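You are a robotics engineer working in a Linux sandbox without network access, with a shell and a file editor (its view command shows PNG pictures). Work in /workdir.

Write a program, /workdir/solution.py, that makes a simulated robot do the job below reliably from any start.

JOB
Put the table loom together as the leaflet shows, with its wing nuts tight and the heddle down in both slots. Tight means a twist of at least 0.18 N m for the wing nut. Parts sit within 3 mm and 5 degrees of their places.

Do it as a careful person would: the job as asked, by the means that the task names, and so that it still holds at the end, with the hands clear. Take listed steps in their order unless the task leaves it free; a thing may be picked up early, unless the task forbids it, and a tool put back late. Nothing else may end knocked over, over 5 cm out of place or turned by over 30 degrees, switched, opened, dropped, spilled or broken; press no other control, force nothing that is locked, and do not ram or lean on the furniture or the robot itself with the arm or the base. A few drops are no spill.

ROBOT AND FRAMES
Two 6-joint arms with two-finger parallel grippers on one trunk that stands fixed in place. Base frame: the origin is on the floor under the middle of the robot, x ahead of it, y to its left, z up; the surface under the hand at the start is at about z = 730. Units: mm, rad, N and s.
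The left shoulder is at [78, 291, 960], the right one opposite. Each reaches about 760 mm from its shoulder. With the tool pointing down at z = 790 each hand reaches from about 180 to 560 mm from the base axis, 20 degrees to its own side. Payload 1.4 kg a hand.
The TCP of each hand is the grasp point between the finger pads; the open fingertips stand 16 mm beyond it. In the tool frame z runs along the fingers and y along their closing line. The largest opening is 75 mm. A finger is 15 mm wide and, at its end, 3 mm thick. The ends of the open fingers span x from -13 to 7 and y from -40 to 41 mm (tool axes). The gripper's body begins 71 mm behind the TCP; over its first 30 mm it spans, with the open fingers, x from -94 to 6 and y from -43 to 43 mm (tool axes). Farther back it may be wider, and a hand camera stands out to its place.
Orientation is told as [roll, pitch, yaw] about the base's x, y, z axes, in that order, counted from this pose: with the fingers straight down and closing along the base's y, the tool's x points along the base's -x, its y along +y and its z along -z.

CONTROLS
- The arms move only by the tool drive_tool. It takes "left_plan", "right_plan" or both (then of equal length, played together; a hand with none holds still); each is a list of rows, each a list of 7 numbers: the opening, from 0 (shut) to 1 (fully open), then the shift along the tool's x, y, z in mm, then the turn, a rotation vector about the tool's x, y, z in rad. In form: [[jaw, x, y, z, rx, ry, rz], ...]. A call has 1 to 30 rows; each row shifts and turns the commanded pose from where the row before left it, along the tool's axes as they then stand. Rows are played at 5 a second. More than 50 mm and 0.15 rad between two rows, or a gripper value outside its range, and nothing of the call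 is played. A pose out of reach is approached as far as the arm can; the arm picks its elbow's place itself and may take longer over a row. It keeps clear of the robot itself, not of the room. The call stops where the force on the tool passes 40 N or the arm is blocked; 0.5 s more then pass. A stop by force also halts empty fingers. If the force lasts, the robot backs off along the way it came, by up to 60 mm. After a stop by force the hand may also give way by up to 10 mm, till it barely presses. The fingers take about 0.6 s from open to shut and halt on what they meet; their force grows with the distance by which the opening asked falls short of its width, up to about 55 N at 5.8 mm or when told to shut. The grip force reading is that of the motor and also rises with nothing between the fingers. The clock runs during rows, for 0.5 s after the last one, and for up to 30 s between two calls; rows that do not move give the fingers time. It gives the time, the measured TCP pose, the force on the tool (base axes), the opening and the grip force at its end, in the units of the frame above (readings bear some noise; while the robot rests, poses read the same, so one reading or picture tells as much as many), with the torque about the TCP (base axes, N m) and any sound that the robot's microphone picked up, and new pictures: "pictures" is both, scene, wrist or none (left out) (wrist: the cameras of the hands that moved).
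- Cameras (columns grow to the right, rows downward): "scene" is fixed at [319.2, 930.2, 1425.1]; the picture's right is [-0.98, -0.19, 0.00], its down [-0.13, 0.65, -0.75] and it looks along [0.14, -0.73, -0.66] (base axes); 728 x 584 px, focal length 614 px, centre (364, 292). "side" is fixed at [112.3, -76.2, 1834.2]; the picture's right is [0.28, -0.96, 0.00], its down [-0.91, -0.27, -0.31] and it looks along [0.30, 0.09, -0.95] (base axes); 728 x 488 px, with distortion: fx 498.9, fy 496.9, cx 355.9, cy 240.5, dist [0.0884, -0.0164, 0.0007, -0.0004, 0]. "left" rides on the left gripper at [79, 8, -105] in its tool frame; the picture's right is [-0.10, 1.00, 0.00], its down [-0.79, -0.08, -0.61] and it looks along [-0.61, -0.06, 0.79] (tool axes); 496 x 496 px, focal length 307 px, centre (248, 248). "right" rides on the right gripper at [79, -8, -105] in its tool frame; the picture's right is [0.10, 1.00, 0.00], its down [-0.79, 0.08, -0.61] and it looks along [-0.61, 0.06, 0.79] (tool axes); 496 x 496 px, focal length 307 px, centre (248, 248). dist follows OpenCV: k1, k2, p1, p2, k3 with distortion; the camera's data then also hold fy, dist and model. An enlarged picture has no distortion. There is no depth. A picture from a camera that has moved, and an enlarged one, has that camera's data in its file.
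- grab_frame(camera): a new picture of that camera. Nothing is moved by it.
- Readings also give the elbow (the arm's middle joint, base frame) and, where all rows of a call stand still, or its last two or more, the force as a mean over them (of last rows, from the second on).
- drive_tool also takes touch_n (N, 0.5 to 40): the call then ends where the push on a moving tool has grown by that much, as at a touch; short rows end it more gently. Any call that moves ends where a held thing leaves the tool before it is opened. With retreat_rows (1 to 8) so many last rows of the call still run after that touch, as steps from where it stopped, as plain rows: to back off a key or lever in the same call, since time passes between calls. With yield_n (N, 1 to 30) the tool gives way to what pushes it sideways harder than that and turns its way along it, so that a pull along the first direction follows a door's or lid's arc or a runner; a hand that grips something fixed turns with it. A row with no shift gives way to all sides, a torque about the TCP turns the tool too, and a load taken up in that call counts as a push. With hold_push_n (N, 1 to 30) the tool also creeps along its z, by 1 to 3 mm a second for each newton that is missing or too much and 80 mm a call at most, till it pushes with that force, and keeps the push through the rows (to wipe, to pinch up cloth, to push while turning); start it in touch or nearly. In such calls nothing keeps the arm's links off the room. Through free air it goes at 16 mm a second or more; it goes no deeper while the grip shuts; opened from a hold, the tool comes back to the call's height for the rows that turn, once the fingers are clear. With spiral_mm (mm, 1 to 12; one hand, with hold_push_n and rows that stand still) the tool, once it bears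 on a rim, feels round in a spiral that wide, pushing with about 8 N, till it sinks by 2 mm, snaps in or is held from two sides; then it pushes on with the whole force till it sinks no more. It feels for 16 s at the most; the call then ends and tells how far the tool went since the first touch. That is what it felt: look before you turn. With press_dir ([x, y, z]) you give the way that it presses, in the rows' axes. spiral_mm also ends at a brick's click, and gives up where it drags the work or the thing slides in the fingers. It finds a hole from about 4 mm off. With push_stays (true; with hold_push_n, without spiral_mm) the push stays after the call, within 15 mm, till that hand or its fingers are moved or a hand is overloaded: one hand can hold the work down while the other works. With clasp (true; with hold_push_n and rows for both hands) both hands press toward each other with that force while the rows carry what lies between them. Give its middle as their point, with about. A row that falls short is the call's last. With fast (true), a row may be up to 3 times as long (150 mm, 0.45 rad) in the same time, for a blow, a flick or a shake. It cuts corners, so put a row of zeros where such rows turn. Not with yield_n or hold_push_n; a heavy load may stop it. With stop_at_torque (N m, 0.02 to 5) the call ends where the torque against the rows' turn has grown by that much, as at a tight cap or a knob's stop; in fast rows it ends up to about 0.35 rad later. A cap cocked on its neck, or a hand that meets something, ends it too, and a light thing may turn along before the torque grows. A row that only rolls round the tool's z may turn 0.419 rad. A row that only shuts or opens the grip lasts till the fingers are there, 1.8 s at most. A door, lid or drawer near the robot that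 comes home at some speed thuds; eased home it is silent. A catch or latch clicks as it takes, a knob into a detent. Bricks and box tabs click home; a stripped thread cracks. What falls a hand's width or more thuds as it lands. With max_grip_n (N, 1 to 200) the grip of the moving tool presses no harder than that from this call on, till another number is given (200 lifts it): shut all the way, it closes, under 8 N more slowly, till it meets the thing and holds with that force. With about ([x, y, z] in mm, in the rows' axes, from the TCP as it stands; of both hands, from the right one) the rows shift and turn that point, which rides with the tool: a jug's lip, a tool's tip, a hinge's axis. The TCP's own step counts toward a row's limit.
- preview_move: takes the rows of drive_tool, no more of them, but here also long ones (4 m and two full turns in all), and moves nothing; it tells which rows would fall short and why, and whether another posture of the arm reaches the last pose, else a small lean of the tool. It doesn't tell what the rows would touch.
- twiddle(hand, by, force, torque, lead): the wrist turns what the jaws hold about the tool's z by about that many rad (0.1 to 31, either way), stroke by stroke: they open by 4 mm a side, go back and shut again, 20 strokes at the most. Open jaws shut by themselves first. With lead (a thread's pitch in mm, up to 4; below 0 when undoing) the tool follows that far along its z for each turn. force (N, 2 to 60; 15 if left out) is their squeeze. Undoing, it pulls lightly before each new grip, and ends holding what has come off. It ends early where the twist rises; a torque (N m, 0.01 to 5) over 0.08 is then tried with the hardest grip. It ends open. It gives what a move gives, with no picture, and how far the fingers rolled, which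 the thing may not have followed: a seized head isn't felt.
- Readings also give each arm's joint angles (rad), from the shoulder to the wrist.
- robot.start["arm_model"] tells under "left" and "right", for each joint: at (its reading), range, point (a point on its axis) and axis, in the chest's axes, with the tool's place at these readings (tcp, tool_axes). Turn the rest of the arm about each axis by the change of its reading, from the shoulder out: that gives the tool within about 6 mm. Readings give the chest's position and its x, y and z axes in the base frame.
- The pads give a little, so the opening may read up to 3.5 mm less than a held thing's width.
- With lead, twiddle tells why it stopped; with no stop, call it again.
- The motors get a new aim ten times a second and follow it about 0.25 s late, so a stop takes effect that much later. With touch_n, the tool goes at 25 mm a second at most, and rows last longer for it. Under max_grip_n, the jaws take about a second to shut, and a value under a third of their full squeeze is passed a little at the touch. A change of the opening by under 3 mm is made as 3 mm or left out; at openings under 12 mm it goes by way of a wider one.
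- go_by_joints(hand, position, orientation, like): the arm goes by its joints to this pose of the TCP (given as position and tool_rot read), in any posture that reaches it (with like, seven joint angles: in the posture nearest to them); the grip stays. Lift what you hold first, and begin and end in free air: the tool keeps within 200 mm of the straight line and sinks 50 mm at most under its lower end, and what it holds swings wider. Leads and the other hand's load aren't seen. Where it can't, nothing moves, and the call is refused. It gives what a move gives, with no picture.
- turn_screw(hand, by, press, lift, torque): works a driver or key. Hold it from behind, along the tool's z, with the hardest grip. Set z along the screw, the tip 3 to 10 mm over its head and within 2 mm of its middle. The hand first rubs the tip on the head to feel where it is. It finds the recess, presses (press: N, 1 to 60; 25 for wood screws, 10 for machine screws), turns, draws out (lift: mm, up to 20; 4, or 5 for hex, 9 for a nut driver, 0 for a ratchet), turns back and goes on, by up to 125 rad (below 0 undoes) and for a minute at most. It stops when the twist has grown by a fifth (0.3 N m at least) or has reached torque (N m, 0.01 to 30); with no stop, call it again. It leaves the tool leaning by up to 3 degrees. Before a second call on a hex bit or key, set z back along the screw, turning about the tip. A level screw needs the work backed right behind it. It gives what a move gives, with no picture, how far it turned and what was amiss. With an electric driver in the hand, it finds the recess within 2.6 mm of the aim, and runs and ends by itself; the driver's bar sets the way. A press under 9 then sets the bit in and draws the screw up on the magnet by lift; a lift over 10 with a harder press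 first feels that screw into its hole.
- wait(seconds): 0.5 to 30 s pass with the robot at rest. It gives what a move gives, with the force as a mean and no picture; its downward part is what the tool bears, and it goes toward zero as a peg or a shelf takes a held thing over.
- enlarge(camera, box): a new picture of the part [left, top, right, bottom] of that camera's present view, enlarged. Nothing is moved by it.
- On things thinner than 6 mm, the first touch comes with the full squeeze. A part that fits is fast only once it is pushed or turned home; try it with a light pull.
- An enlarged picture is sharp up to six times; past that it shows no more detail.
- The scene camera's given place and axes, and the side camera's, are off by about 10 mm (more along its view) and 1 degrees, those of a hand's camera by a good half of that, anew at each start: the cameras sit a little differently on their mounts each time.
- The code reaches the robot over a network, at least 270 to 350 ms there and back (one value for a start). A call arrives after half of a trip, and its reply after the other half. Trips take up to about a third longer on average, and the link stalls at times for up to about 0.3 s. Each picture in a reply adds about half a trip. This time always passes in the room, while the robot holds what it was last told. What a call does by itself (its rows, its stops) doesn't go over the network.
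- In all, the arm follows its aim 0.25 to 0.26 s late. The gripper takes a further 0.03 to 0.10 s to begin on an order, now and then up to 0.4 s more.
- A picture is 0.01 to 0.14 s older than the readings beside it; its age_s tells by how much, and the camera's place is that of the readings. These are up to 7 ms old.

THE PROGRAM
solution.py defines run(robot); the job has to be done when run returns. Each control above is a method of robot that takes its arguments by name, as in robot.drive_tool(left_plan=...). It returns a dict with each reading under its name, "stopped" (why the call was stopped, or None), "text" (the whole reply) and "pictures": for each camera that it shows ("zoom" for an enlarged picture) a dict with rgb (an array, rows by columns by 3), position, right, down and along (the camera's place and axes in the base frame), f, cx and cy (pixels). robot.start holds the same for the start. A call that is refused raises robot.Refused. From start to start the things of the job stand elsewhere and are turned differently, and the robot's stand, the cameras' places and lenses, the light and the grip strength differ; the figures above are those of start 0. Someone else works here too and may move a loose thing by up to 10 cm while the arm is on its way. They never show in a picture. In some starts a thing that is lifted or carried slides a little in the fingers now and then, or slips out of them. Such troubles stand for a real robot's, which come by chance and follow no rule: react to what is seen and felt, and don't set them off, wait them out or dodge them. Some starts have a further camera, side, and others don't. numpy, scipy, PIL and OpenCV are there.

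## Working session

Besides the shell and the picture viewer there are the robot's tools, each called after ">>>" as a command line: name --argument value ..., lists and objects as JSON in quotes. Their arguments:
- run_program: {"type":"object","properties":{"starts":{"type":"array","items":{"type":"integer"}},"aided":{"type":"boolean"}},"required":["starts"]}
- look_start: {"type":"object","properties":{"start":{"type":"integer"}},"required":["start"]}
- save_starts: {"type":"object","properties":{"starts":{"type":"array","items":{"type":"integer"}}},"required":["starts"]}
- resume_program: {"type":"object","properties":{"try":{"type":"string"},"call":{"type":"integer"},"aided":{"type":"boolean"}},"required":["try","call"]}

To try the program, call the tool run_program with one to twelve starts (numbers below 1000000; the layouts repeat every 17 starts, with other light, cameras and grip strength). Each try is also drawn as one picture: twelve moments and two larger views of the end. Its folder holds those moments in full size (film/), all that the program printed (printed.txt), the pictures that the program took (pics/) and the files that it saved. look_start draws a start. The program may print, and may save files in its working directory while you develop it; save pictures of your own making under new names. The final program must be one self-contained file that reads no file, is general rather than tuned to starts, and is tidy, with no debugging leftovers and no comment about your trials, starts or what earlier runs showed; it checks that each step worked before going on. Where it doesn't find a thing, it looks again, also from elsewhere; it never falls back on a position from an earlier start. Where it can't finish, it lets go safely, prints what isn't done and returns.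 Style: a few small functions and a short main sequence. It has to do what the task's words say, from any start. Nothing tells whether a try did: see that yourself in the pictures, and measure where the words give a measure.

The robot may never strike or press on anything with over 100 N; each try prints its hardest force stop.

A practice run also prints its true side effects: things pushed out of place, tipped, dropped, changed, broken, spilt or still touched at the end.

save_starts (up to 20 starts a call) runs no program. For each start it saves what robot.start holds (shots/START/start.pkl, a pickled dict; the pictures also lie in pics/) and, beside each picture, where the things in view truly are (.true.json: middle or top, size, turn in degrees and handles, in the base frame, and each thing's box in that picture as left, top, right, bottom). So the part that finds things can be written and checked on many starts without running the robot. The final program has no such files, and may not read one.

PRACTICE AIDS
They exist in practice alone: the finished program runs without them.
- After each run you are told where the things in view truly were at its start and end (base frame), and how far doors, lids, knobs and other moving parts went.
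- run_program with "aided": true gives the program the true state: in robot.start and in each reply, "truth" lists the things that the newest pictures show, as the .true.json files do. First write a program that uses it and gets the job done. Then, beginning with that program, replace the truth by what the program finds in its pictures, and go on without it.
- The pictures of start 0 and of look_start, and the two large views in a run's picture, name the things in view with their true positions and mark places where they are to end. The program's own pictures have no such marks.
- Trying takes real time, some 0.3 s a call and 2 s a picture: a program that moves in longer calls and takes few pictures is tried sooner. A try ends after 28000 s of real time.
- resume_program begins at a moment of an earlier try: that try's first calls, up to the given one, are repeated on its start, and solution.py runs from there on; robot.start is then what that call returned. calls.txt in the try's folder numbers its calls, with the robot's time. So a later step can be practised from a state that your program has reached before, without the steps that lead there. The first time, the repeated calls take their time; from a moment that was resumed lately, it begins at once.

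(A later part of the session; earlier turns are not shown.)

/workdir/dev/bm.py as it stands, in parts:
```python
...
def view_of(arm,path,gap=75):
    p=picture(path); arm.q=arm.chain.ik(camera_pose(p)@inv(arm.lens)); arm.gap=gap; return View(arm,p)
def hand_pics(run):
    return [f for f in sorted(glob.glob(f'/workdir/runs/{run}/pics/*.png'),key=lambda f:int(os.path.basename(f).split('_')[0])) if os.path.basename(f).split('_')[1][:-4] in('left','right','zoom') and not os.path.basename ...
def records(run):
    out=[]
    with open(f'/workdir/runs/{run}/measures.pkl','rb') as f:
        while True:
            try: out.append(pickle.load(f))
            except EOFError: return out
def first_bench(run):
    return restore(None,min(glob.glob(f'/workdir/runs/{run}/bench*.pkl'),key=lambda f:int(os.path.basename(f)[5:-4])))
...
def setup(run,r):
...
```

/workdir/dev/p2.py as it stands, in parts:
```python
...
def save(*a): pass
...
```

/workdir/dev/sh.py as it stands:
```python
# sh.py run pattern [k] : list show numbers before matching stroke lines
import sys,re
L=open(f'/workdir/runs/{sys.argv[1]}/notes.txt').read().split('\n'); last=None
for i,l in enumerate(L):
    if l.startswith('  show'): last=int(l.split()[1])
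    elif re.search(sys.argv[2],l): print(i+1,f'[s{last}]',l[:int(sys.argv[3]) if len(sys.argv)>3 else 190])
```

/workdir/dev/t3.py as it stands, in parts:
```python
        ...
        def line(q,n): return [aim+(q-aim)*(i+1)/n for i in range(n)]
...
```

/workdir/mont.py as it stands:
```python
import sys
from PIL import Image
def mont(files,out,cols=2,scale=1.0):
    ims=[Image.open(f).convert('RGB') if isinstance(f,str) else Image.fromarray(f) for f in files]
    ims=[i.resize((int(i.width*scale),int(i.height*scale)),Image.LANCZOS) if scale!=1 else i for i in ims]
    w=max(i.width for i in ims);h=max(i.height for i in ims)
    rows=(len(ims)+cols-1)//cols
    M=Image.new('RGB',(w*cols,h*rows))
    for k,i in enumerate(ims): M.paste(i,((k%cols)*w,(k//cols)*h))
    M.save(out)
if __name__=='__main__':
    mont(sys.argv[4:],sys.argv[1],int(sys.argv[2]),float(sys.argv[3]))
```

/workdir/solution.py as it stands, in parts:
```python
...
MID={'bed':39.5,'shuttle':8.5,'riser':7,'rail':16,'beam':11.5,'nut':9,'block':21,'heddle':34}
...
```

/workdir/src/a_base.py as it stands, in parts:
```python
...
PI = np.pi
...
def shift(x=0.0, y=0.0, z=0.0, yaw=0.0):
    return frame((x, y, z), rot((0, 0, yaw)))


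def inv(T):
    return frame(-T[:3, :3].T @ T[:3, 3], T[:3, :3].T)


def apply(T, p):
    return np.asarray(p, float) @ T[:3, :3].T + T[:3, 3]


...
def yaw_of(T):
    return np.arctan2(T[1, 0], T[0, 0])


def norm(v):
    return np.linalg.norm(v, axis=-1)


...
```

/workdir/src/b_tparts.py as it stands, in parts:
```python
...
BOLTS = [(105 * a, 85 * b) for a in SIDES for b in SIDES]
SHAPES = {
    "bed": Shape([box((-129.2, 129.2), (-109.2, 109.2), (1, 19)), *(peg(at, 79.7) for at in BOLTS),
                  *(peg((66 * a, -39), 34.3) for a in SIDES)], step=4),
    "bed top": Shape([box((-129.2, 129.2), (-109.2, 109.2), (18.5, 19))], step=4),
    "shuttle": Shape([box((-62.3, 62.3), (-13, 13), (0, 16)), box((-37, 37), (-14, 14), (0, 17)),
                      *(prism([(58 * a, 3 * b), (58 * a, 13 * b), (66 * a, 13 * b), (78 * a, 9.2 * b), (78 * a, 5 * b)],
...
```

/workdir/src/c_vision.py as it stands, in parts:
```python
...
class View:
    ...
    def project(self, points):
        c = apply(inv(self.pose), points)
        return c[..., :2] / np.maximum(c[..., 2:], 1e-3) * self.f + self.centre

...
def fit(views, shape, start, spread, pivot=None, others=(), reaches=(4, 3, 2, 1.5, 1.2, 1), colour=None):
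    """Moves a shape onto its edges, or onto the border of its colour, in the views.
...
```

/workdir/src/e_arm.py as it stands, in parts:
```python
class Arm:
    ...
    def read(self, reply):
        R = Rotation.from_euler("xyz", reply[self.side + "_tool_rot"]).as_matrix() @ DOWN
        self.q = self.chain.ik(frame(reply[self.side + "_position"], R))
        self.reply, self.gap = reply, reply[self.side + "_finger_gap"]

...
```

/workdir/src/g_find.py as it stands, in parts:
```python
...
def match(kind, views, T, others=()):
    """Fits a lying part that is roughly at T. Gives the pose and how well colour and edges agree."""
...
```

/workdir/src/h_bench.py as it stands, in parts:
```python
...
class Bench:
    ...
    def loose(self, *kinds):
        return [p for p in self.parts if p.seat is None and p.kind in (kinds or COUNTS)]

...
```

```bash
cd /workdir; for s in 16 12 8; do echo == $s; python dev/sh.py 034_start$s "TROUBLE|stroke nut|TIGHTEN|^nut 0\.\d+ (-|0\.)|^nut 0\.[0-3]|HALT|step" 135 | sed -n '/stroke nut/,$p' | grep -v "stroke nut [0-9]\{2\}" | head -$( [ $s = 8 ] && echo 36 || echo 85); done
```

```text
== 16
266 [s59] stroke nut 0 [-3.06 -0.85 -1.68  0.77  0.48  0.41] [-1.68 -1.68] F [0.6, -0.5, 8.7] err None
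270 [s60] stroke nut 1 [ 0.82 -0.01 -7.39  0.59 -0.05  0.12] [-7.39 -7.39] F [0.5, -0.1, 6.8] err None
271 [s60] TIGHTEN right 0.1 0.28 0.27 call 310
321 [s73] nut 0.59 0.94 -172.37
325 [s74] nut 0.57 0.42 -174.8
329 [s75] nut 0.58 0.15 -157.28
330 [s75]   step 129.03 0.27 12.1 [ 1.02  1.21 -4.6 ]
331 [s75]   step 140.49 0.19 12.1 [ 1.63  0.62 -5.17]
332 [s75]   step 163.41 0.32 11.3 [ 2.22 -0.56 -5.6 ]
333 [s75]   step 174.87 0.44 11.3 [ 2.4  -0.71 -5.65]
334 [s75]   step 186.33 0.64 11.3 [ 2.36 -1.27 -5.69]
338 [s76] nut 0.36 0.43 -0.4
353 [s80] stroke nut 0 [-0.67  0.58 -2.13  0.39 -0.75  0.18] [-2.13 -2.13] F [1.3, 1.2, 6.5] err [ 0.2 -1.1 -2.1  0. ]
357 [s81] stroke nut 1 [ 1.72  0.09 -7.56  0.07 -0.17 -0.09] [-7.56 -7.56] F [3.6, 3.3, 5.3] err [ 0.7 -2.5 -2.6  0. ]
358 [s81] TIGHTEN right 0.12 0.0 0.21 call 388
404 [s93] nut 0.52 0.66 -15.31
408 [s94] nut 0.55 -0.0 -14.7
412 [s95] nut 0.46 -0.33 146.53
413 [s95]   step 57.3 0.19 12.1 [-0.94  2.   -0.8 ]
414 [s95]   step 68.76 0.28 12.1 [-0.84  2.02 -0.62]
415 [s95]   step 80.22 0.42 12.1 [-0.84  1.94 -0.77]
416 [s95]   step 91.68 0.56 12.1 [-0.61  1.86 -0.91]
420 [s96] nut 0.61 -0.44 -114.41
435 [s100] stroke nut 0 [-1.81  1.44 -0.88  0.43  0.58 -0.62] [-0.88 -0.88] F [2.9, 6.9, 8.1] err [ 0.9 -1.1 -0.9  1. ]
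439 [s101] stroke nut 1 [ 0.69 -1.07 -5.55 -0.01  0.36 -0.05] [-5.55 -5.55] F [-0.4, 0.2, 3.6] err [ 0.3 -1.3 -0.6  0. ]
440 [s101] TIGHTEN left 0.1 0.28 0.18 call 480
451 [s104] HALT stopped in row 18 (left hand): the held thing left the tool; the commanded pose is now the measured one []
455 [s105] nut 0.38 3.79 -116.43
459 [s106] nut 0.39 3.1 -95.54
463 [s107] nut 0.35 2.72 -95.35
467 [s108] nut 0.32 2.12 -98.55
471 [s109] nut 0.34 2.0 -98.8
475 [s110] nut 0.36 1.84 -99.63
487 [s113] nut 0.33 1.29 87.3
491 [s114] nut 0.41 0.52 -106.74
492 [s114] HALT stopped in row 18 (left hand): the held thing left the tool; the commanded pose is now the measured one []
496 [s115] nut 0.42 0.19 -87.2
497 [s115] HALT stopped in row 3 (left hand): the held thing left the tool; the commanded pose is now the measured one []
501 [s116] nut 0.52 -0.01 69.2
502 [s116] HALT stopped in row 3 (left hand): the held thing left the tool; the commanded pose is now the measured one []
506 [s117] nut 0.47 -0.29 140.62
510 [s118] nut 0.48 -0.73 -150.34
511 [s118]   step 57.3 0.17 11.7 [-0.94  1.67 -4.51]
512 [s118]   step 91.68 0.2 12.1 [-1.4   2.01 -4.85]
513 [s118]   step 103.14 0.27 12.5 [-0.65  1.72 -5.35]
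514 [s118]   step 126.06 0.4 9.0 [-1.78  0.25 -6.9 ]
515 [s118] HALT stopped in row 3 (left hand): the held thing left the tool; the commanded pose is now the measured one []
519 [s119] nut 0.46 -0.88 -65.51
520 [s119]   step 120.32 0.24 13.3 [ 0.99 -1.41 -3.98]
521 [s119]   step 143.24 0.48 12.5 [ 0.04 -1.66 -5.13]
522 [s119]   step 154.7 0.61 12.5 [-0.35 -1.27 -5.5 ]
526 [s120] nut 0.31 -0.57 90.71
544 [s125] stroke nut 0 [ 4.71  1.45  0.16  0.12 -1.61  0.24] [0.16 0.16] F [0.4, 1.5, 6.1] err [0.1 1.2 0.2 1. ]
548 [s126] stroke nut 1 [ 0.88  0.76  0.06  0.21 -1.6   0.44] [0.06 0.06] F [1.7, 3.5, 4.9] err [0.9 2.  0.1 0. ]
552 [s127] stroke nut 2 [-7.88 -0.75 -2.23  0.77  0.5  -0.2 ] [-2.23 -2.23] F [0.7, 2.1, 5.8] err [ 1.1  1.9 -1.2  2. ]
556 [s128] stroke nut 3 [-0.03 -0.48 -4.72  0.87 -0.28  0.76] [-4.72 -4.72] F [0.4, 0.6, 5.7] err [0.4 0.5 0.3 0. ]
557 [s128] TIGHTEN left 0 0.0 0.3 call 638
572 [s132] HALT stopped in row 17 (left hand): the held thing left the tool; the commanded pose is now the measured one []
588 [s136] nut 0.39 1.94 107.48
600 [s139] nut 0.48 0.4 100.72
604 [s140] nut 0.37 -0.13 105.44
608 [s141] nut 0.32 -0.64 -94.76
612 [s142] nut 0.29 -0.5 -93.43
613 [s142]   step 80.22 0.23 12.1 [ 2.01  1.73 -2.18]
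614 [s142]   step 91.68 0.37 12.1 [ 2.05  1.75 -2.27]
615 [s142]   step 103.14 0.41 12.1 [ 1.27  2.04 -2.85]
616 [s142]   step 114.6 0.66 12.1 [ 1.39  2.1  -3.18]
620 [s143] nut 0.5 -0.83 -12.74
694 [s163] TROUBLE the hand does not get at the heddle call 807 bed[342, 69, 770] 0/0; riser[446, -17, 757] -111/0; riser[237, -16, 757] -5/0; ris
784 [s185] TROUBLE the heddle does not go on call 889 bed[349, 68, 770] -1/0; riser[453, -19, 757] -111/0; riser[243, -16, 757] -5/0; riser[245, 1
790 [s187] HALT None ["right hand out of reach, approached as far as the arm can: row 26 (row 26: the arm would meet the robot's body; short by 5.
791 [s187] TROUBLE the arm was stopped on its way call 920 bed[350, 68, 770] -1/0; riser[453, -19, 757] -111/0; riser[244, -16, 757] -6/0; riser[2
792 [s187] HALT None ["right hand out of reach, approached as far as the arm can: row 4 (row 4: the arm would meet the robot's body; short by 7.0 
793 [s187] TROUBLE the arm was stopped on its way call 928 bed[350, 68, 770] -1/0; riser[453, -19, 757] -111/0; riser[244, -16, 757] -6/0; riser[2
795 [s187] HALT stopped in row 6 (right hand): the force on the tool passed its limit at 40 N (the readings are from after the stop) (hand on the 
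796 [s187] TROUBLE the arm was stopped on its way call 935 bed[350, 68, 770] -1/0; riser[453, -19, 757] -111/0; riser[244, -16, 757] -6/0; riser[2
803 [s187] HALT None ['right hand out of reach, approached as far as the arm can: row 2 (row 2: joint 1, 4 at its end (1 is at the shoulder); shor
804 [s187] TROUBLE the arm was stopped on its way call 941 bed[350, 68, 770] -1/0; riser[453, -19, 757] -111/0; riser[244, -16, 757] -6/0; riser[2
831 [s187] HALT None ["right hand out of reach, approached as far as the arm can: row 28 (row 28: the arm would meet the robot's body; short by 7.
832 [s187] TROUBLE the arm was stopped on its way call 973 bed[350, 68, 770] -1/0; riser[453, -19, 757] -111/0; riser[244, -16, 757] -6/0; riser[2
841 [s187] HALT None ["right hand out of reach, approached as far as the arm can: row 4 (row 4: the arm would meet the robot's body; short by 8.0 
845 [s187] HALT None ["right hand out of reach, approached as far as the arm can: row 10 (row 10: the arm would meet the robot's body; short by 4.
== 12
750 [s169] stroke nut 0 [-0.32 -1.36  1.93  0.22 -0.06  0.43] [1.93 1.93] F [0.9, 1.3, 6.7] err None
754 [s170] stroke nut 1 [ 0.43 -0.03 -5.32 -0.12  0.1   0.22] [-5.32 -5.32] F [-1.9, -2.2, 4.5] err None
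755 [s170] TIGHTEN left 0 0.0 0.3 call 720
766 [s173] HALT stopped in row 18 (left hand): the held thing left the tool; the commanded pose is now the measured one []
778 [s176] nut 0.39 4.63 -84.46
786 [s178] nut 0.37 4.08 76.72
814 [s185] nut 0.53 0.89 -91.83
818 [s186] nut 0.51 0.38 -93.92
819 [s186]   step 45.84 0.19 11.7 [ 1.25  0.11 -2.84]
820 [s186]   step 57.3 0.33 11.7 [ 1.39  0.54 -2.97]
821 [s186]   step 68.76 0.36 11.7 [ 1.54  0.4  -2.93]
822 [s186]   step 80.22 0.56 11.7 [ 1.22  0.88 -3.29]
826 [s187] nut 0.62 0.04 -2.47
841 [s191] stroke nut 0 [ 0.84  3.59 -1.2   0.42  1.26  0.72] [-1.2 -1.2] F [1.2, -1.1, 11.2] err [ 1.1  0.  -1.2  1. ]
845 [s192] stroke nut 1 [-0.56  0.56 -0.89  0.18 -0.27  0.12] [-0.89 -0.89] F [-0.3, 0.2, 10.8] err [ 1.8  0.1 -0.9  0. ]
849 [s193] stroke nut 2 [ 0.32 -0.25 -5.71  0.03  0.29  0.07] [-5.71 -5.71] F [-1.1, 1.2, 7.2] err [ 0.9 -1.1 -0.7  0. ]
850 [s193] TIGHTEN left 0 0.0 0.3 call 808
904 [s207] nut 0.5 0.75 113.8
905 [s207] HALT stopped in row 14 (left hand): the held thing left the tool; the commanded pose is now the measured one []
909 [s208] nut 0.5 0.16 142.35
910 [s208]   step 121.91 0.3 12.5 [ 0.55  0.57 -1.2 ]
911 [s208]   step 133.37 0.26 12.5 [ 0.22  0.59 -1.4 ]
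912 [s208]   step 156.29 0.39 12.1 [ 0.47 -0.09 -1.77]
913 [s208]   step 167.75 0.54 12.1 [ 0.05  0.02 -2.02]
917 [s209] nut 0.49 0.26 -60.42
932 [s213] stroke nut 0 [ 1.97  0.78 -1.98 -0.38 -0.54  0.48] [-1.98 -1.98] F [4.6, -0.6, 6.8] err [ 1.9  3.1 -2.   1. ]
936 [s214] stroke nut 1 [ 1.74  0.46 -1.52  0.78  0.24 -0.12] [-1.52 -1.52] F [0.2, -0.2, 4.0] err [-1.1  0.8 -0.5  0. ]
940 [s215] stroke nut 2 [ 0.99  0.2  -5.47  0.31 -0.15  0.06] [-5.47 -5.47] F [5.9, -1.3, 5.5] err [-0.9  0.  -0.5  0. ]
941 [s215] TIGHTEN left 0.2 0.1 0.27 call 888
959 [s220] nut 0.01 5.03 150.45
960 [s220] TROUBLE the nut is not on its bolt call 902 bed[469, 130, 770] -97/0; riser[399, 245, 757] -161/0; riser[567, 223, 757] -5/0; riser[371
984 [s225] stroke nut 0 [ 8.36  1.79  4.66 -1.06 -2.63  2.1 ] [4.66 4.66] F [0.4, 0.4, 7.2] err [-2.7  7.  10.7  0. ]
988 [s226] stroke nut 1 [-4.62  3.51  8.77  2.89 -1.1  -1.19] [8.77 8.77] F [1.8, 0.2, 10.3] err [-3.8 -5.7 14.8  0. ]
992 [s227] stroke nut 2 [-5.41 -4.72  0.05  1.1  -1.63 -1.92] [0.05 0.05] F [0.5, -0.1, 9.8] err [ 4.1 -6.6  6.   0. ]
996 [s228] stroke nut 3 [-4.31  0.2   3.48  0.14 -1.42  0.58] [3.48 3.48] F [0.4, -0.3, 8.6] err [-0.9 -5.5  9.5  0. ]
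1000 [s229] stroke nut 4 [-11.75   1.72   2.91   0.32   0.23   0.23] [2.91 2.91] F [1.6, -0.9, 7.9] err [ -2.4 -12.6   8.9   0. ]
1004 [s230] stroke nut 5 [-3.77  1.31  8.79  0.24 -0.84  0.92] [8.79 8.79] F [-0.5, 0.1, 10.7] err [-2.  -4.8 14.8  0. ]
1008 [s231] stroke nut 6 [-2.66  1.4   8.78  0.38 -0.6   2.  ] [8.78 8.78] F [0.3, -0.5, 11.5] err [-2.1 -3.7 14.8  0. ]
1012 [s232] stroke nut 7 [-2.28 -0.92  3.59  1.04 -1.08 -0.58] [3.59 3.59] F [0.0, -0.7, 8.8] err [ 0.3 -3.4  9.6  0. ]
1016 [s233] stroke nut 8 [-4.06 -1.78  0.52  0.57 -0.88 -0.06] [0.52 0.52] F [-0.3, -1.4, 6.6] err [ 2.6 -3.3  6.5  0. ]
1017 [s233] TIGHTEN left 0.2 0.1 0.27 call 983
1020 [s234] nut 0.33 4.56 84.57
1043 [s240] nut 0.15 1.19 2.58
1044 [s240] TROUBLE the nut is not on its bolt call 1002 bed[470, 130, 770] -98/0; riser[400, 245, 757] -161/0; riser[568, 223, 757] -5/0; riser[37
1050 [s240] TROUBLE a nut is not found call 1034 bed[470, 130, 770] -98/0; riser[400, 245, 757] -161/0; riser[568, 223, 757] -5/0; riser[372, 38, 7
== 8
364 [s84] stroke nut 0 [ 0.5  -1.06 -1.54 -1.07  0.43  0.02] [-1.54 -1.54] F [1.1, 1.0, 9.8] err None
368 [s85] stroke nut 1 [ 1.93  0.47 -7.03  0.24  0.34  0.38] [-7.03 -7.03] F [-1.1, 0.5, 6.4] err None
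369 [s85] TIGHTEN right 0.24 0.0 0.26 call 387
419 [s98] nut 0.54 0.8 171.52
423 [s99] nut 0.51 0.07 171.92
424 [s99]   step 126.06 0.2 12.1 [ 0.77 -0.93 -0.52]
425 [s99]   step 137.52 0.21 12.1 [ 0.58 -0.91 -0.59]
426 [s99]   step 148.98 0.29 12.1 [ 0.53 -0.86 -0.56]
427 [s99]   step 160.44 0.46 12.2 [ 0.51 -0.69 -0.73]
428 [s99]   step 171.9 0.57 12.2 [ 1.   -0.84 -0.7 ]
432 [s100] nut 0.4 -0.28 178.25
447 [s104] stroke nut 0 [-4.76 -0.3  -1.48  0.86  0.61 -0.06] [-1.48 -1.48] F [4.5, 5.2, 7.9] err [-0.4 -1.1 -1.5  1. ]
451 [s105] stroke nut 1 [ 1.02  0.19 -7.02  1.06  0.35  0.03] [-7.02 -7.02] F [-0.1, 0.4, 3.3] err [-1.2 -1.2 -2.   0. ]
452 [s105] TIGHTEN right 0.12 0.0 0.28 call 468
502 [s118] nut 0.57 0.52 161.07
503 [s118] HALT stopped in row 11 (right hand): the held thing left the tool; the commanded pose is now the measured one []
507 [s119] nut 0.59 0.43 -107.98
508 [s119]   step 184.85 0.19 11.4 [-2.    3.05 -3.99]
512 [s120] nut 0.33 0.1 -83.13
513 [s120]   step 11.46 0.2 12.1 [-1.13  1.84  0.35]
514 [s120]   step 22.92 0.25 12.1 [-1.05  1.97  0.06]
515 [s120]   step 34.38 0.48 12.2 [-1.43  2.83 -0.35]
516 [s120]   step 45.84 0.25 12.6 [-0.74  3.22 -0.24]
517 [s120]   step 80.22 0.39 11.7 [ 0.29  3.29 -1.43]
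518 [s120]   step 91.68 0.58 11.8 [ 0.57  3.03 -1.34]
522 [s121] nut 0.58 -0.05 67.32
537 [s125] stroke nut 0 [ 2.4  -0.83  0.48 -0.46  0.06  0.25] [0.48 0.48] F [1.4, 5.0, 7.9] err [-0.3  0.4  0.5  1. ]
541 [s126] stroke nut 1 [-0.28 -0.23 -4.52 -0.08  0.   -0.57] [-4.52 -4.52] F [0.5, 1.4, 5.3] err [-0.6 -0.2  0.5  0. ]
542 [s126] TIGHTEN left 0.1 0.28 0.18 call 558
545 [s127] nut 0.19 6.22 23.81
546 [s127] TROUBLE the nut is not on its bolt call 563 bed[346, 69, 770] -83/0; riser[444, -25, 757] 175/0; riser[418, 184, 757] 77/0; riser[249, 
548 [s127] TROUBLE the bed is not where it was call 595 bed[346, 69, 770] -83/0; riser[444, -25, 757] 175/0; riser[418, 184, 757] 77/0; riser[249,
549 [s127] HALT None ["right hand out of reach, approached as far as the arm can: row 2 (row 2: the arm would meet the robot's body; short by 7.0 
550 [s127] TROUBLE the arm was stopped on its way call 602 bed[346, 69, 770] -83/0; riser[444, -25, 757] 175/0; riser[418, 184, 757] 77/0; riser[2
571 [s131] stroke nut 0 [ 7.14  2.44 11.67  0.21 -1.39 -0.13] [11.67 11.67] F [0.4, 1.3, 10.2] err [-5.7  5.4 16.7  0. ]
575 [s132] stroke nut 1 [ 1.03  0.15  9.87  1.2  -0.79  0.29] [9.87 9.87] F [2.0, 1.6, 8.5] err [-1.2  0.8 14.9  0. ]
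```

```bash
cd /workdir; python mont.py tmp/a.png 3 1 runs/034_start8/show_127.jpg runs/034_start12/show_219.jpg runs/034_start12/show_220.jpg runs/034_start1/show_083.jpg runs/034_start16/show_107.jpg runs/034_start12/show_176.jpg; sed -n 950,960p runs/034_start12/notes.txt | cut -c1-900
```

```text
  show 218
nut 0.59 5.32 102.9
 turn 17.74 [0.03 4.63 0.56] T 0.07 18.7 t 531.69 call 897
   bed 0.6 [ 0.27  0.31 -0.06 -0.01  0.06  0.04]
  show 219
nut 0.63 4.71 110.7
 turn 25.53 [0.11 3.47 1.66] T 0.01 19.1 t 545.34 call 900
   bed 0.56 [-1.95  2.    0.24 -0.02  0.07  0.24]
  show 220
nut 0.01 5.03 150.45
TROUBLE the nut is not on its bolt call 902 bed[469, 130, 770] -97/0; riser[399, 245, 757] -161/0; riser[567, 223, 757] -5/0; riser[371, 37, 757] 147/0; riser[540, 15, 757] 108/0; rail[482, 234, 780] -97/0; rail[455, 26, 780] -98/0; beam[384, 141, 793] -97/0; beam[554, 119, 793] 83/0; block[567, -135, 751] -25/0; block[354, -66, 751] 174/0; heddle[648, 208, 772] -88/0; shuttle[431, 134, 759] -97/0; nut[567, 223, 812] -68/0; nut[386, -133, 739] 3/0; nut[398, 245, 807] -60/0
```

View /workdir/tmp/a.png

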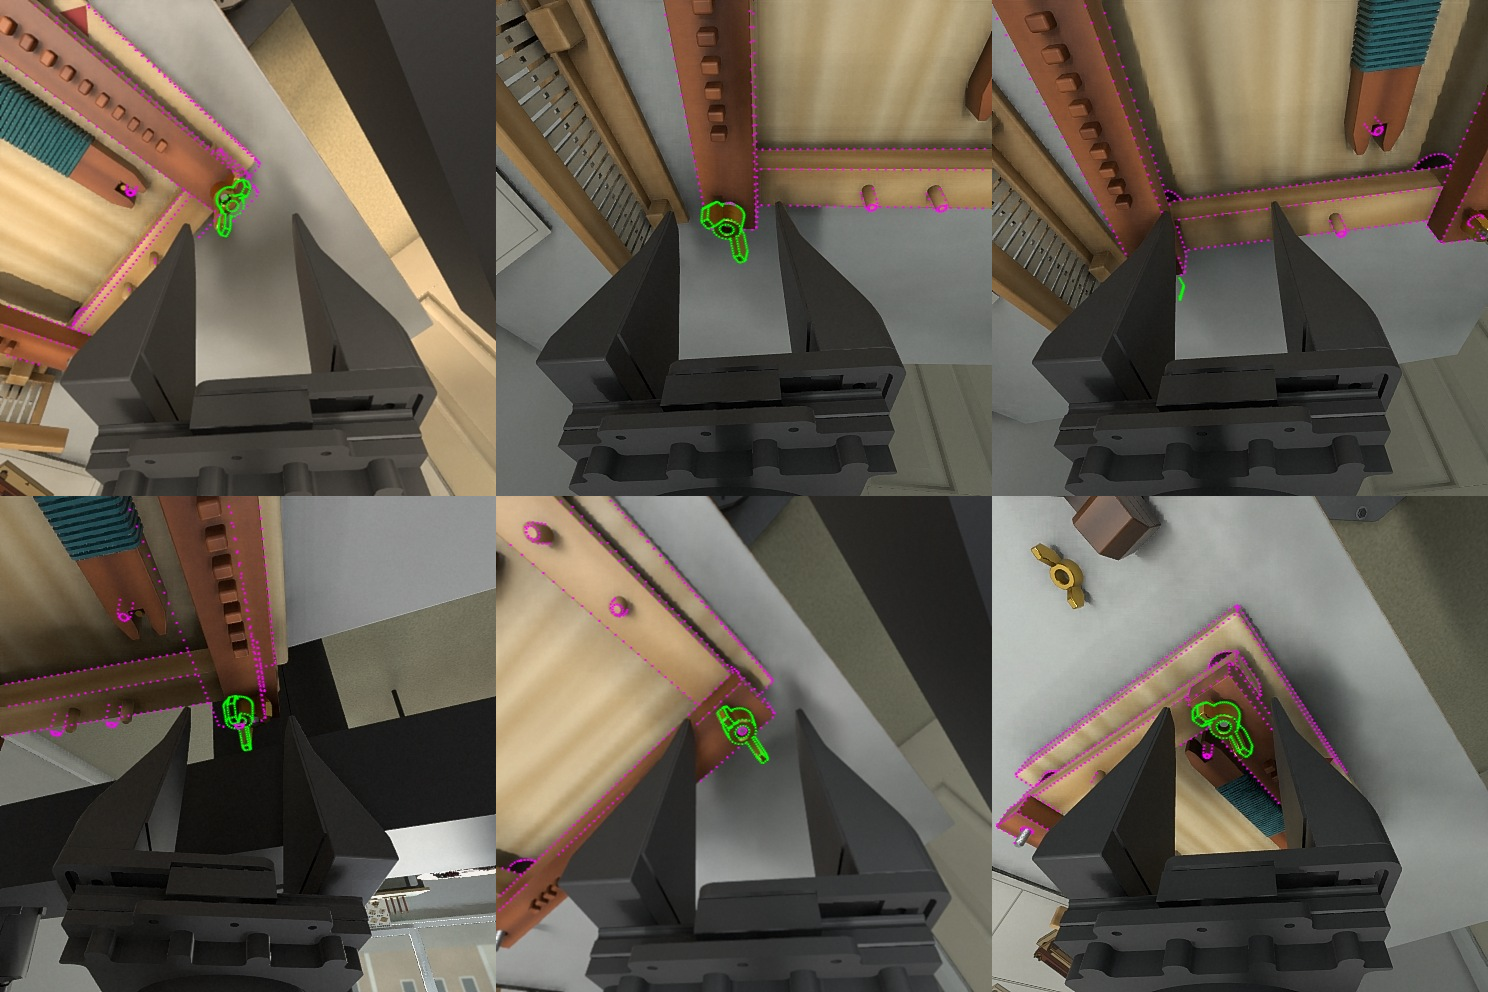

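```bash
cd /workdir; cp -r src tmp/src_v4; cat >> dev/bm.py <<'EOF'
def true_bed(R,j):
    """true bed pose with the yaw refined from risers seated on it at any moment at which it lay the same"""
    tb=[t for t in R[j]['truth'] if t['name']=='loom bed']
    if not tb: return None
    tb=tb[0]; y=np.radians(tb['yaw']); y+=round((yaw_of(R[j]['bed'])-y)/PI)*PI; B=shift(*tb['centre'][:2],730,y); P={}
    for r in R:
        o=[t for t in r['truth'] if t['name']=='loom bed']
        if o and o[0]['centre']==tb['centre'] and o[0]['yaw']==tb['yaw']:
            for t in r['truth']:
                if t['name'].endswith(('riser','nut')) and t['centre'][2]>750:
                    p=apply(inv(B),t['centre'])[:2]
                    for at in BOLTS:
                        if norm(p-at)<3 and (t['centre'][2]==757 or t['centre'][2]==807): P[(at,tuple(t['centre']))]=p
    A=[np.diag([1/.3,1/.3,1/.005])]; b=[np.zeros(3)]
    for (at,_),p in P.items():
        s=0.42*np.sqrt(sum(k[0]==at for k in P)); A.append(np.array([[1,0,-at[1]],[0,1,at[0]]])/s); b.append((p-at)/s)
    d=np.linalg.lstsq(np.vstack(A),np.concatenate(b),rcond=None)[0]
    return B@shift(d[0],d[1],0,d[2])
def cases(runs,most=4):
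    out=[]
    for run in runs:
        R=records(run); n=0
        for j,r in enumerate(R):
            n=n+1 if j and np.array_equal(r['target'],R[j-1]['target']) else 0
            if n>=most: continue
            B=true_bed(R,j)
            if B is None: continue
            b,arm,views=setup(run,r); c=apply(views[0].tool@r['held'],(0,0,MID[r['kind']]))
            tp=sorted([t for t in r['truth'] if t['name'].endswith(r['kind']) and norm(np.array(t['centre'])-c)<30],key=lambda t:norm(np.array(t['centre'])-c))
            if not tp or (r['kind']=='nut' and len(tp)>1): continue
            t=apply(inv(B),tp[0]['centre'])
            if abs(t[2]-apply(inv(r['bed']),c)[2])>8 and r['kind']!='heddle': continue
            out.append(dict(run=run,j=j,n=n,r=r,true=t,tilt=tp[0]['tilt'],tyaw=np.radians(tp[0]['yaw']+90*(r['kind'] in('rail','block')))-yaw_of(B)))
    return out
def err(c,T,bed): return apply(inv(bed)@T,(0,0,MID[c['r']['kind']]))-c['true']
def name(c): return f"{c['run'].replace('034_start','')}:{c['j']}{c['r']['kind'][:3]}"
def summary(tag,C,E,lim=2.5):
    E=np.array(E); d=norm(E[:,:2]); ok=d<lim
    print(f"{tag}: n={len(d)} med {np.median(d):.2f} rms(ok) {np.sqrt((d[ok]**2).mean()):.2f} >1.7: {(d>1.7).sum()} >{lim}: {(~ok).sum()} z {E[:,2].mean():.2f}+-{E[:,2].std():.2f} |",' '.join(f'{name(c)}={x:.1f}' for c,x in zip(C,d) if x>=lim),flush=True)
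EOF
cat > dev/b3.py <<'EOF'
exec(open('/workdir/dev/bm.py').read())
C=cases([f'034_start{s}' for s in (1,3,7,8,11,12,14,16)]); pickle.dump(C,open('tmp/cases.pkl','wb'))
E=[]
for c in C:
    b,arm,views=setup(c['run'],c['r']); E.append(err(c,views[0].tool@c['r']['held'],c['r']['bed']))
summary('as run',C,E)
EOF
time python dev/b3.py
```

```text
as run: n=237 med 1.23 rms(ok) 1.27 >1.7: 83 >2.5: 48 z -0.15+-1.63 | 3:2ris=6.0 3:3ris=4.6 3:4ris=5.2 3:5ris=4.8 7:16rai=2.8 8:13ris=2.8 8:23bea=5.4 8:24bea=4.8 8:25bea=4.3 8:26bea=5.0 8:54nut=3.5 11:11ris=6.3 11:12ris=7.7 11:13ris=7.8 11:14ris=7.5 11:22rai=4.5 11:23rai=3.6 11:27bea=7.4 11:28bea=7.7 11:29bea=8.6 11:30bea=7.8 12:4ris=7.5 12:5ris=7.3 12:6ris=6.9 12:7ris=6.1 12:23rai=4.2 12:25rai=3.5 12:26rai=3.1 12:42rai=3.3 12:44rai=2.8 12:45rai=2.8 12:61rai=3.0 12:63rai=3.0 12:64rai=3.5 12:80rai=3.2 12:82rai=3.3 12:83rai=3.0 12:99rai=3.5 12:101rai=3.7 14:2ris=3.4 14:4ris=2.8 14:9ris=3.0 14:10ris=2.9 14:30ris=5.6 16:8ris=8.4 16:42hed=2.6 16:43hed=3.6 16:44hed=3.5
real	0m25.463s
user	0m24.744s
sys	0m0.472s
```

```bash
cd /workdir; cat > dev/b4.py <<'EOF'
exec(open('/workdir/dev/bm.py').read())
def field(view,k=3.0,sat=0.04,blur=1.5):
    L=np.log(cv2.GaussianBlur(view.rgb.astype(np.float32),(0,0),1.0)+15); m=L.mean(2,keepdims=True); F=m+k*(L-m)
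    g=cv2.Sobel(F,cv2.CV_32F,1,0,scale=.125)+1j*cv2.Sobel(F,cv2.CV_32F,0,1,scale=.125)
    z=(g*g).mean(2); mag=np.sqrt(np.abs(z)); a=np.angle(z)/2
    yy,xx=np.indices(mag.shape,np.float32); dx,dy=np.cos(a),np.sin(a)
    top=(mag>=cv2.remap(mag,xx+dx,yy+dy,1))&(mag>=cv2.remap(mag,xx-dx,yy-dy,1))
    w=top*mag**2/(mag**2+sat**2)
    return w,a
ims=[]
for a in sys.argv[1:]:
    s,j,v=a.split(':'); run=f'034_start{s}'; r=records(run)[int(j)]
    b,arm,views=setup(run,r); V=views[int(v)]
    ims.append(np.hstack([V.rgb]+[np.uint8(255*field(V,k,sat)[0])[...,None].repeat(3,2) for k,sat in((1,0.025),(3,0.03))]))
Image.fromarray(np.vstack(ims)).save('tmp/a.png')
EOF
python dev/b4.py 3:3:1 11:12:0 12:5:0
```

```text
(no output)
```

View /workdir/tmp/a.png

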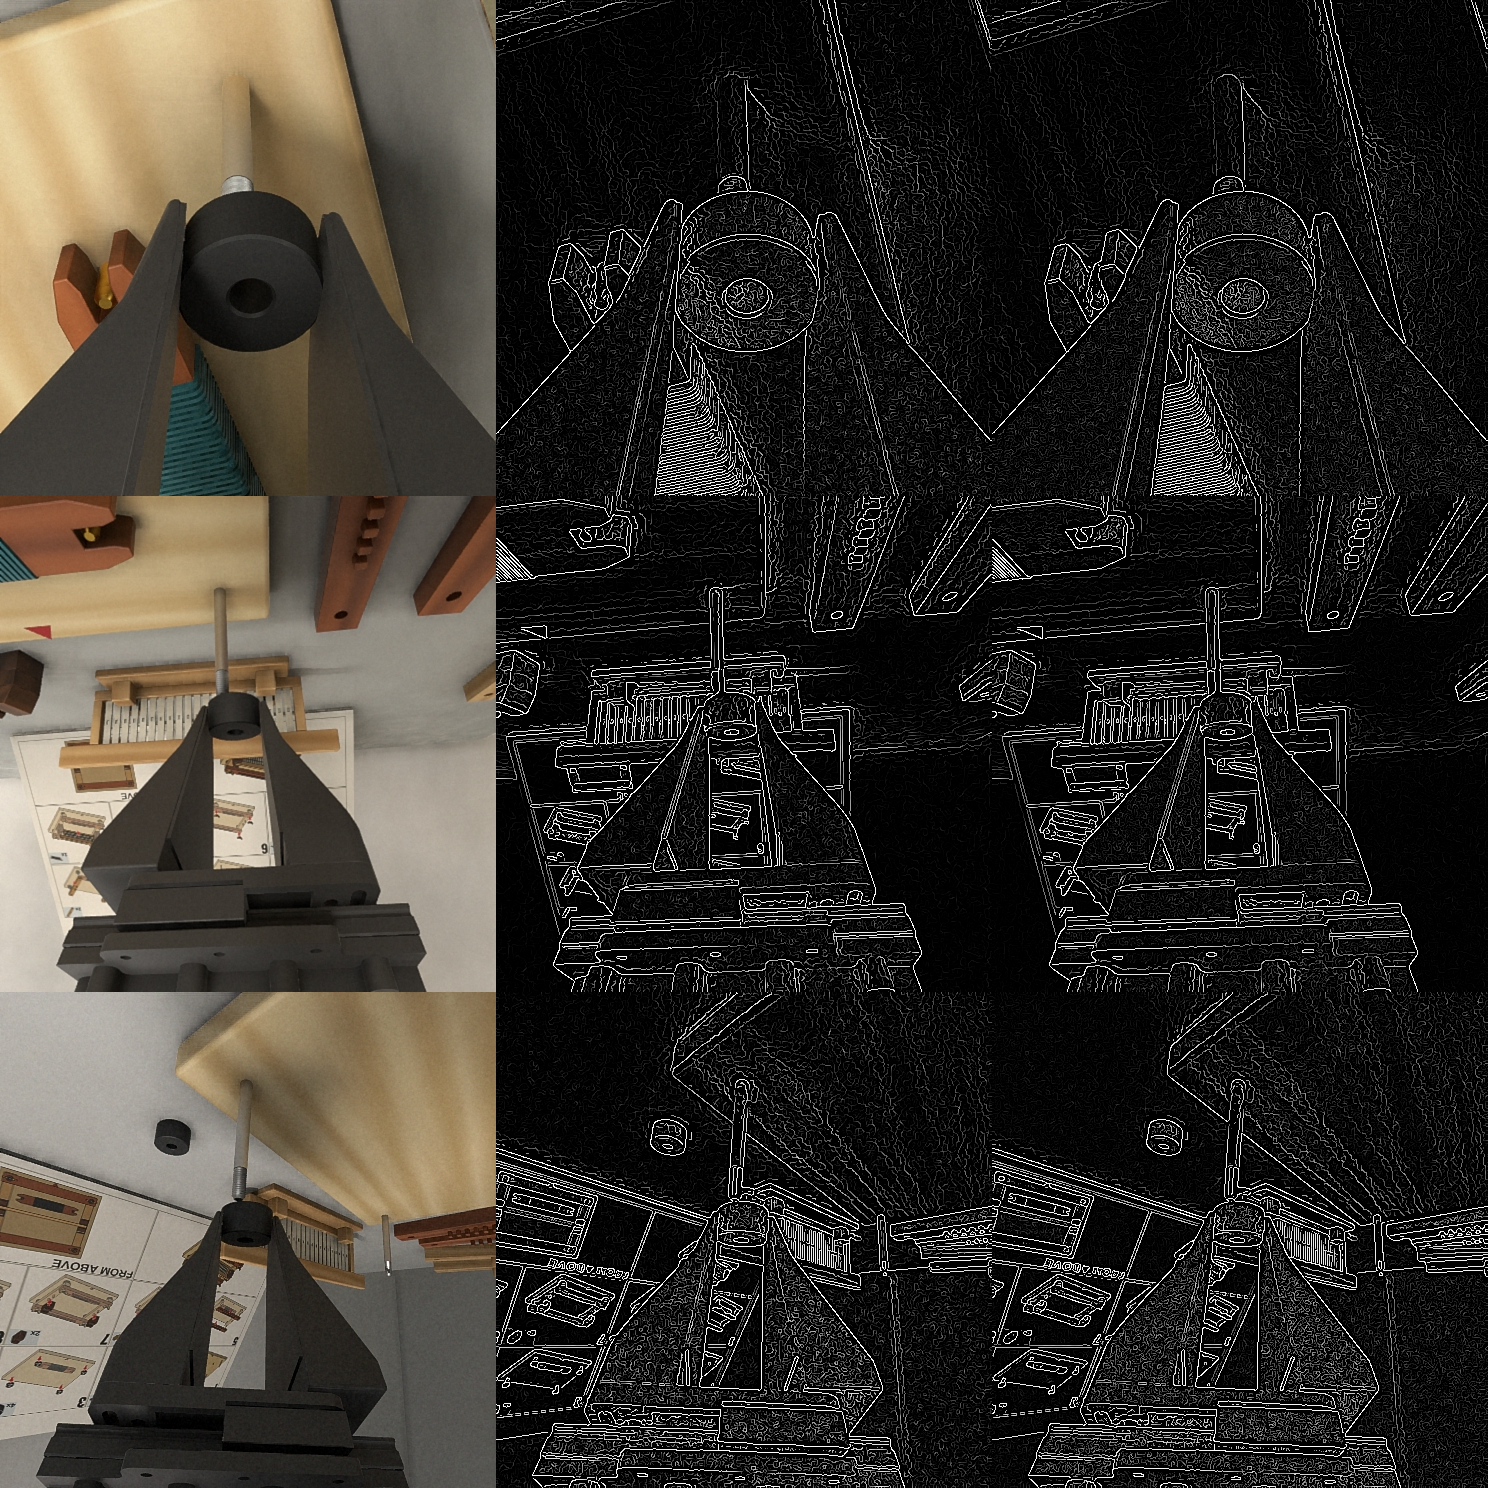

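```bash
cd /workdir; python dev/sh.py 034_start11 "PLAN beam|inspect beam" 100 | head; python - <<'EOF'
exec(open('/workdir/dev/bm.py').read())
P=hand_pics('034_start11'); print(len(P))
R=records('034_start11'); print([ (r['kind'],r['views']) for r in R[24:28]])
ims=[Image.open(P[n-1]).convert('RGB') for n in (R[25]['views'][0][0]-3,R[25]['views'][0][0]-2)]
P=hand_pics('034_start12'); R=records('034_start12'); ims+=[Image.open(P[R[5]['views'][1][0]-1]).convert('RGB'),Image.open(P[R[15]['views'][1][0]-1]).convert('RGB')]
ims=[np.array(i.resize((744,744),Image.BICUBIC)) for i in ims]
Image.fromarray(np.vstack([np.hstack(ims[:2]),np.hstack(ims[2:])])).save('tmp/a.png')
EOF
```

```text
239 [s51] PLAN beam left [477. 217.] [375. -19. 782.] 0.0 -1.46 call 272 t 9018.63
240 [s51] inspect beam [-1.34  0.07 -0.02] 0.25 0.69 0
242 [s52] inspect beam [-0.38 -2.   -0.04] 0.0 0.54 0
262 [s56] PLAN beam left [481. 151.] [420. 200. 730.] 0.0 -1.37 call 295 t 9090.83
263 [s56] inspect beam [-2.55  0.27 -0.03] 0.16 0.67 0
265 [s57] inspect beam [-0.53 -2.17 -0.06] -0.17 0.59 0
273 [s59] inspect beam [ 4.48 -0.67 -0.01] -0.06 0.8 0
276 [s60] PLAN beam right [429. 199.] [540. -28. 782.] 0.9 -0.45 call 310 t 9113.03
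277 [s60] inspect beam [12.29 10.4   0.12] -0.26 0.63 0
279 [s61] inspect beam [-2.57 -3.07  0.42] -0.19 0.72 0
229
[('rail', [(110, 23.2)]), ('beam', [(114, 25.2)]), ('beam', [(115, 25.2)]), ('beam', [(126, 25.2)])]
```

View /workdir/tmp/a.png

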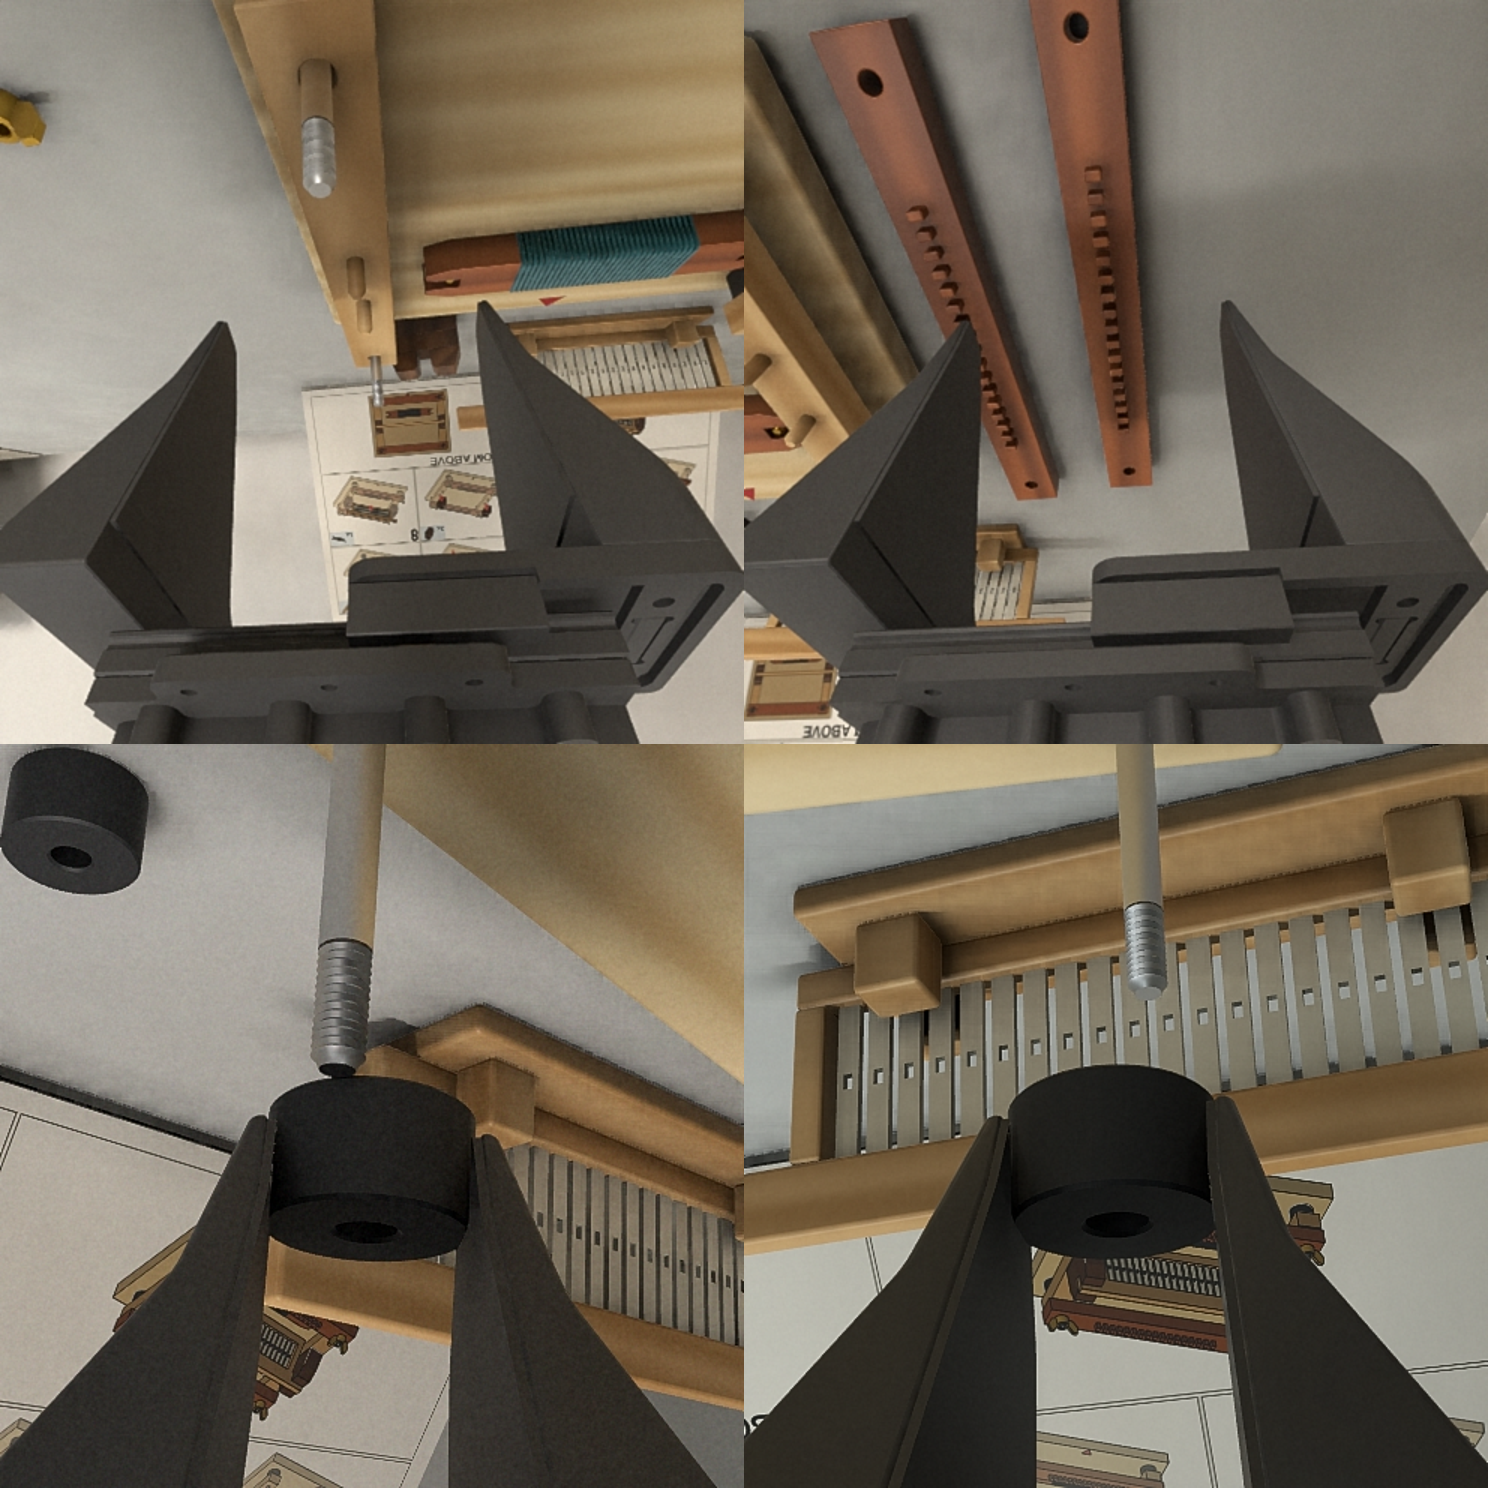

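```bash
cd /workdir; cat > dev/b5.py <<'EOF'
exec(open('/workdir/dev/bm.py').read())
ims=[]
for run,j in (('034_start11',25),('034_start1',18),('034_start16',16),('034_start8',20)):
    R=records(run); r=R[j]; b,arm,views=setup(run,r); P=hand_pics(run)
    for k in (2,):
        v=view_of(arm,P[r['views'][0][0]-1-k],75)
        T=min((p.pose for p in first_bench(run).loose('beam')),key=lambda T:norm(T[:2,3]-v.tool[:2,3]))
        T=match('beam',[v],T)[0]; T,q,_=fit([v],SHAPES['beam'],T,(6,6,3,.02,.02,.1),reaches=(8,6,4,3,2,1.5,1)); print(q)
        for z in (16,22):
            g=np.stack(np.meshgrid(np.arange(-124,124,1/6),np.arange(-14,14,1/6),[z]),3)[:,:,0]
            im=cv2.remap(v.rgb,np.float32(v.project(apply(T,g))),None,cv2.INTER_CUBIC); im=np.uint8(np.clip(im*1.5,0,255))
            for x in range(-120,121,10): cv2.line(im,((x+124)*6,0),((x+124)*6,20 if x%50 else 40),(0,255,0))
            ims.append(im)
Image.fromarray(np.vstack(ims)).save('tmp/a.png')
EOF
python dev/b5.py
```

```text
0.6510066094211923
0.6694728190856396
0.8134025032386913
0.7815294868812381
```

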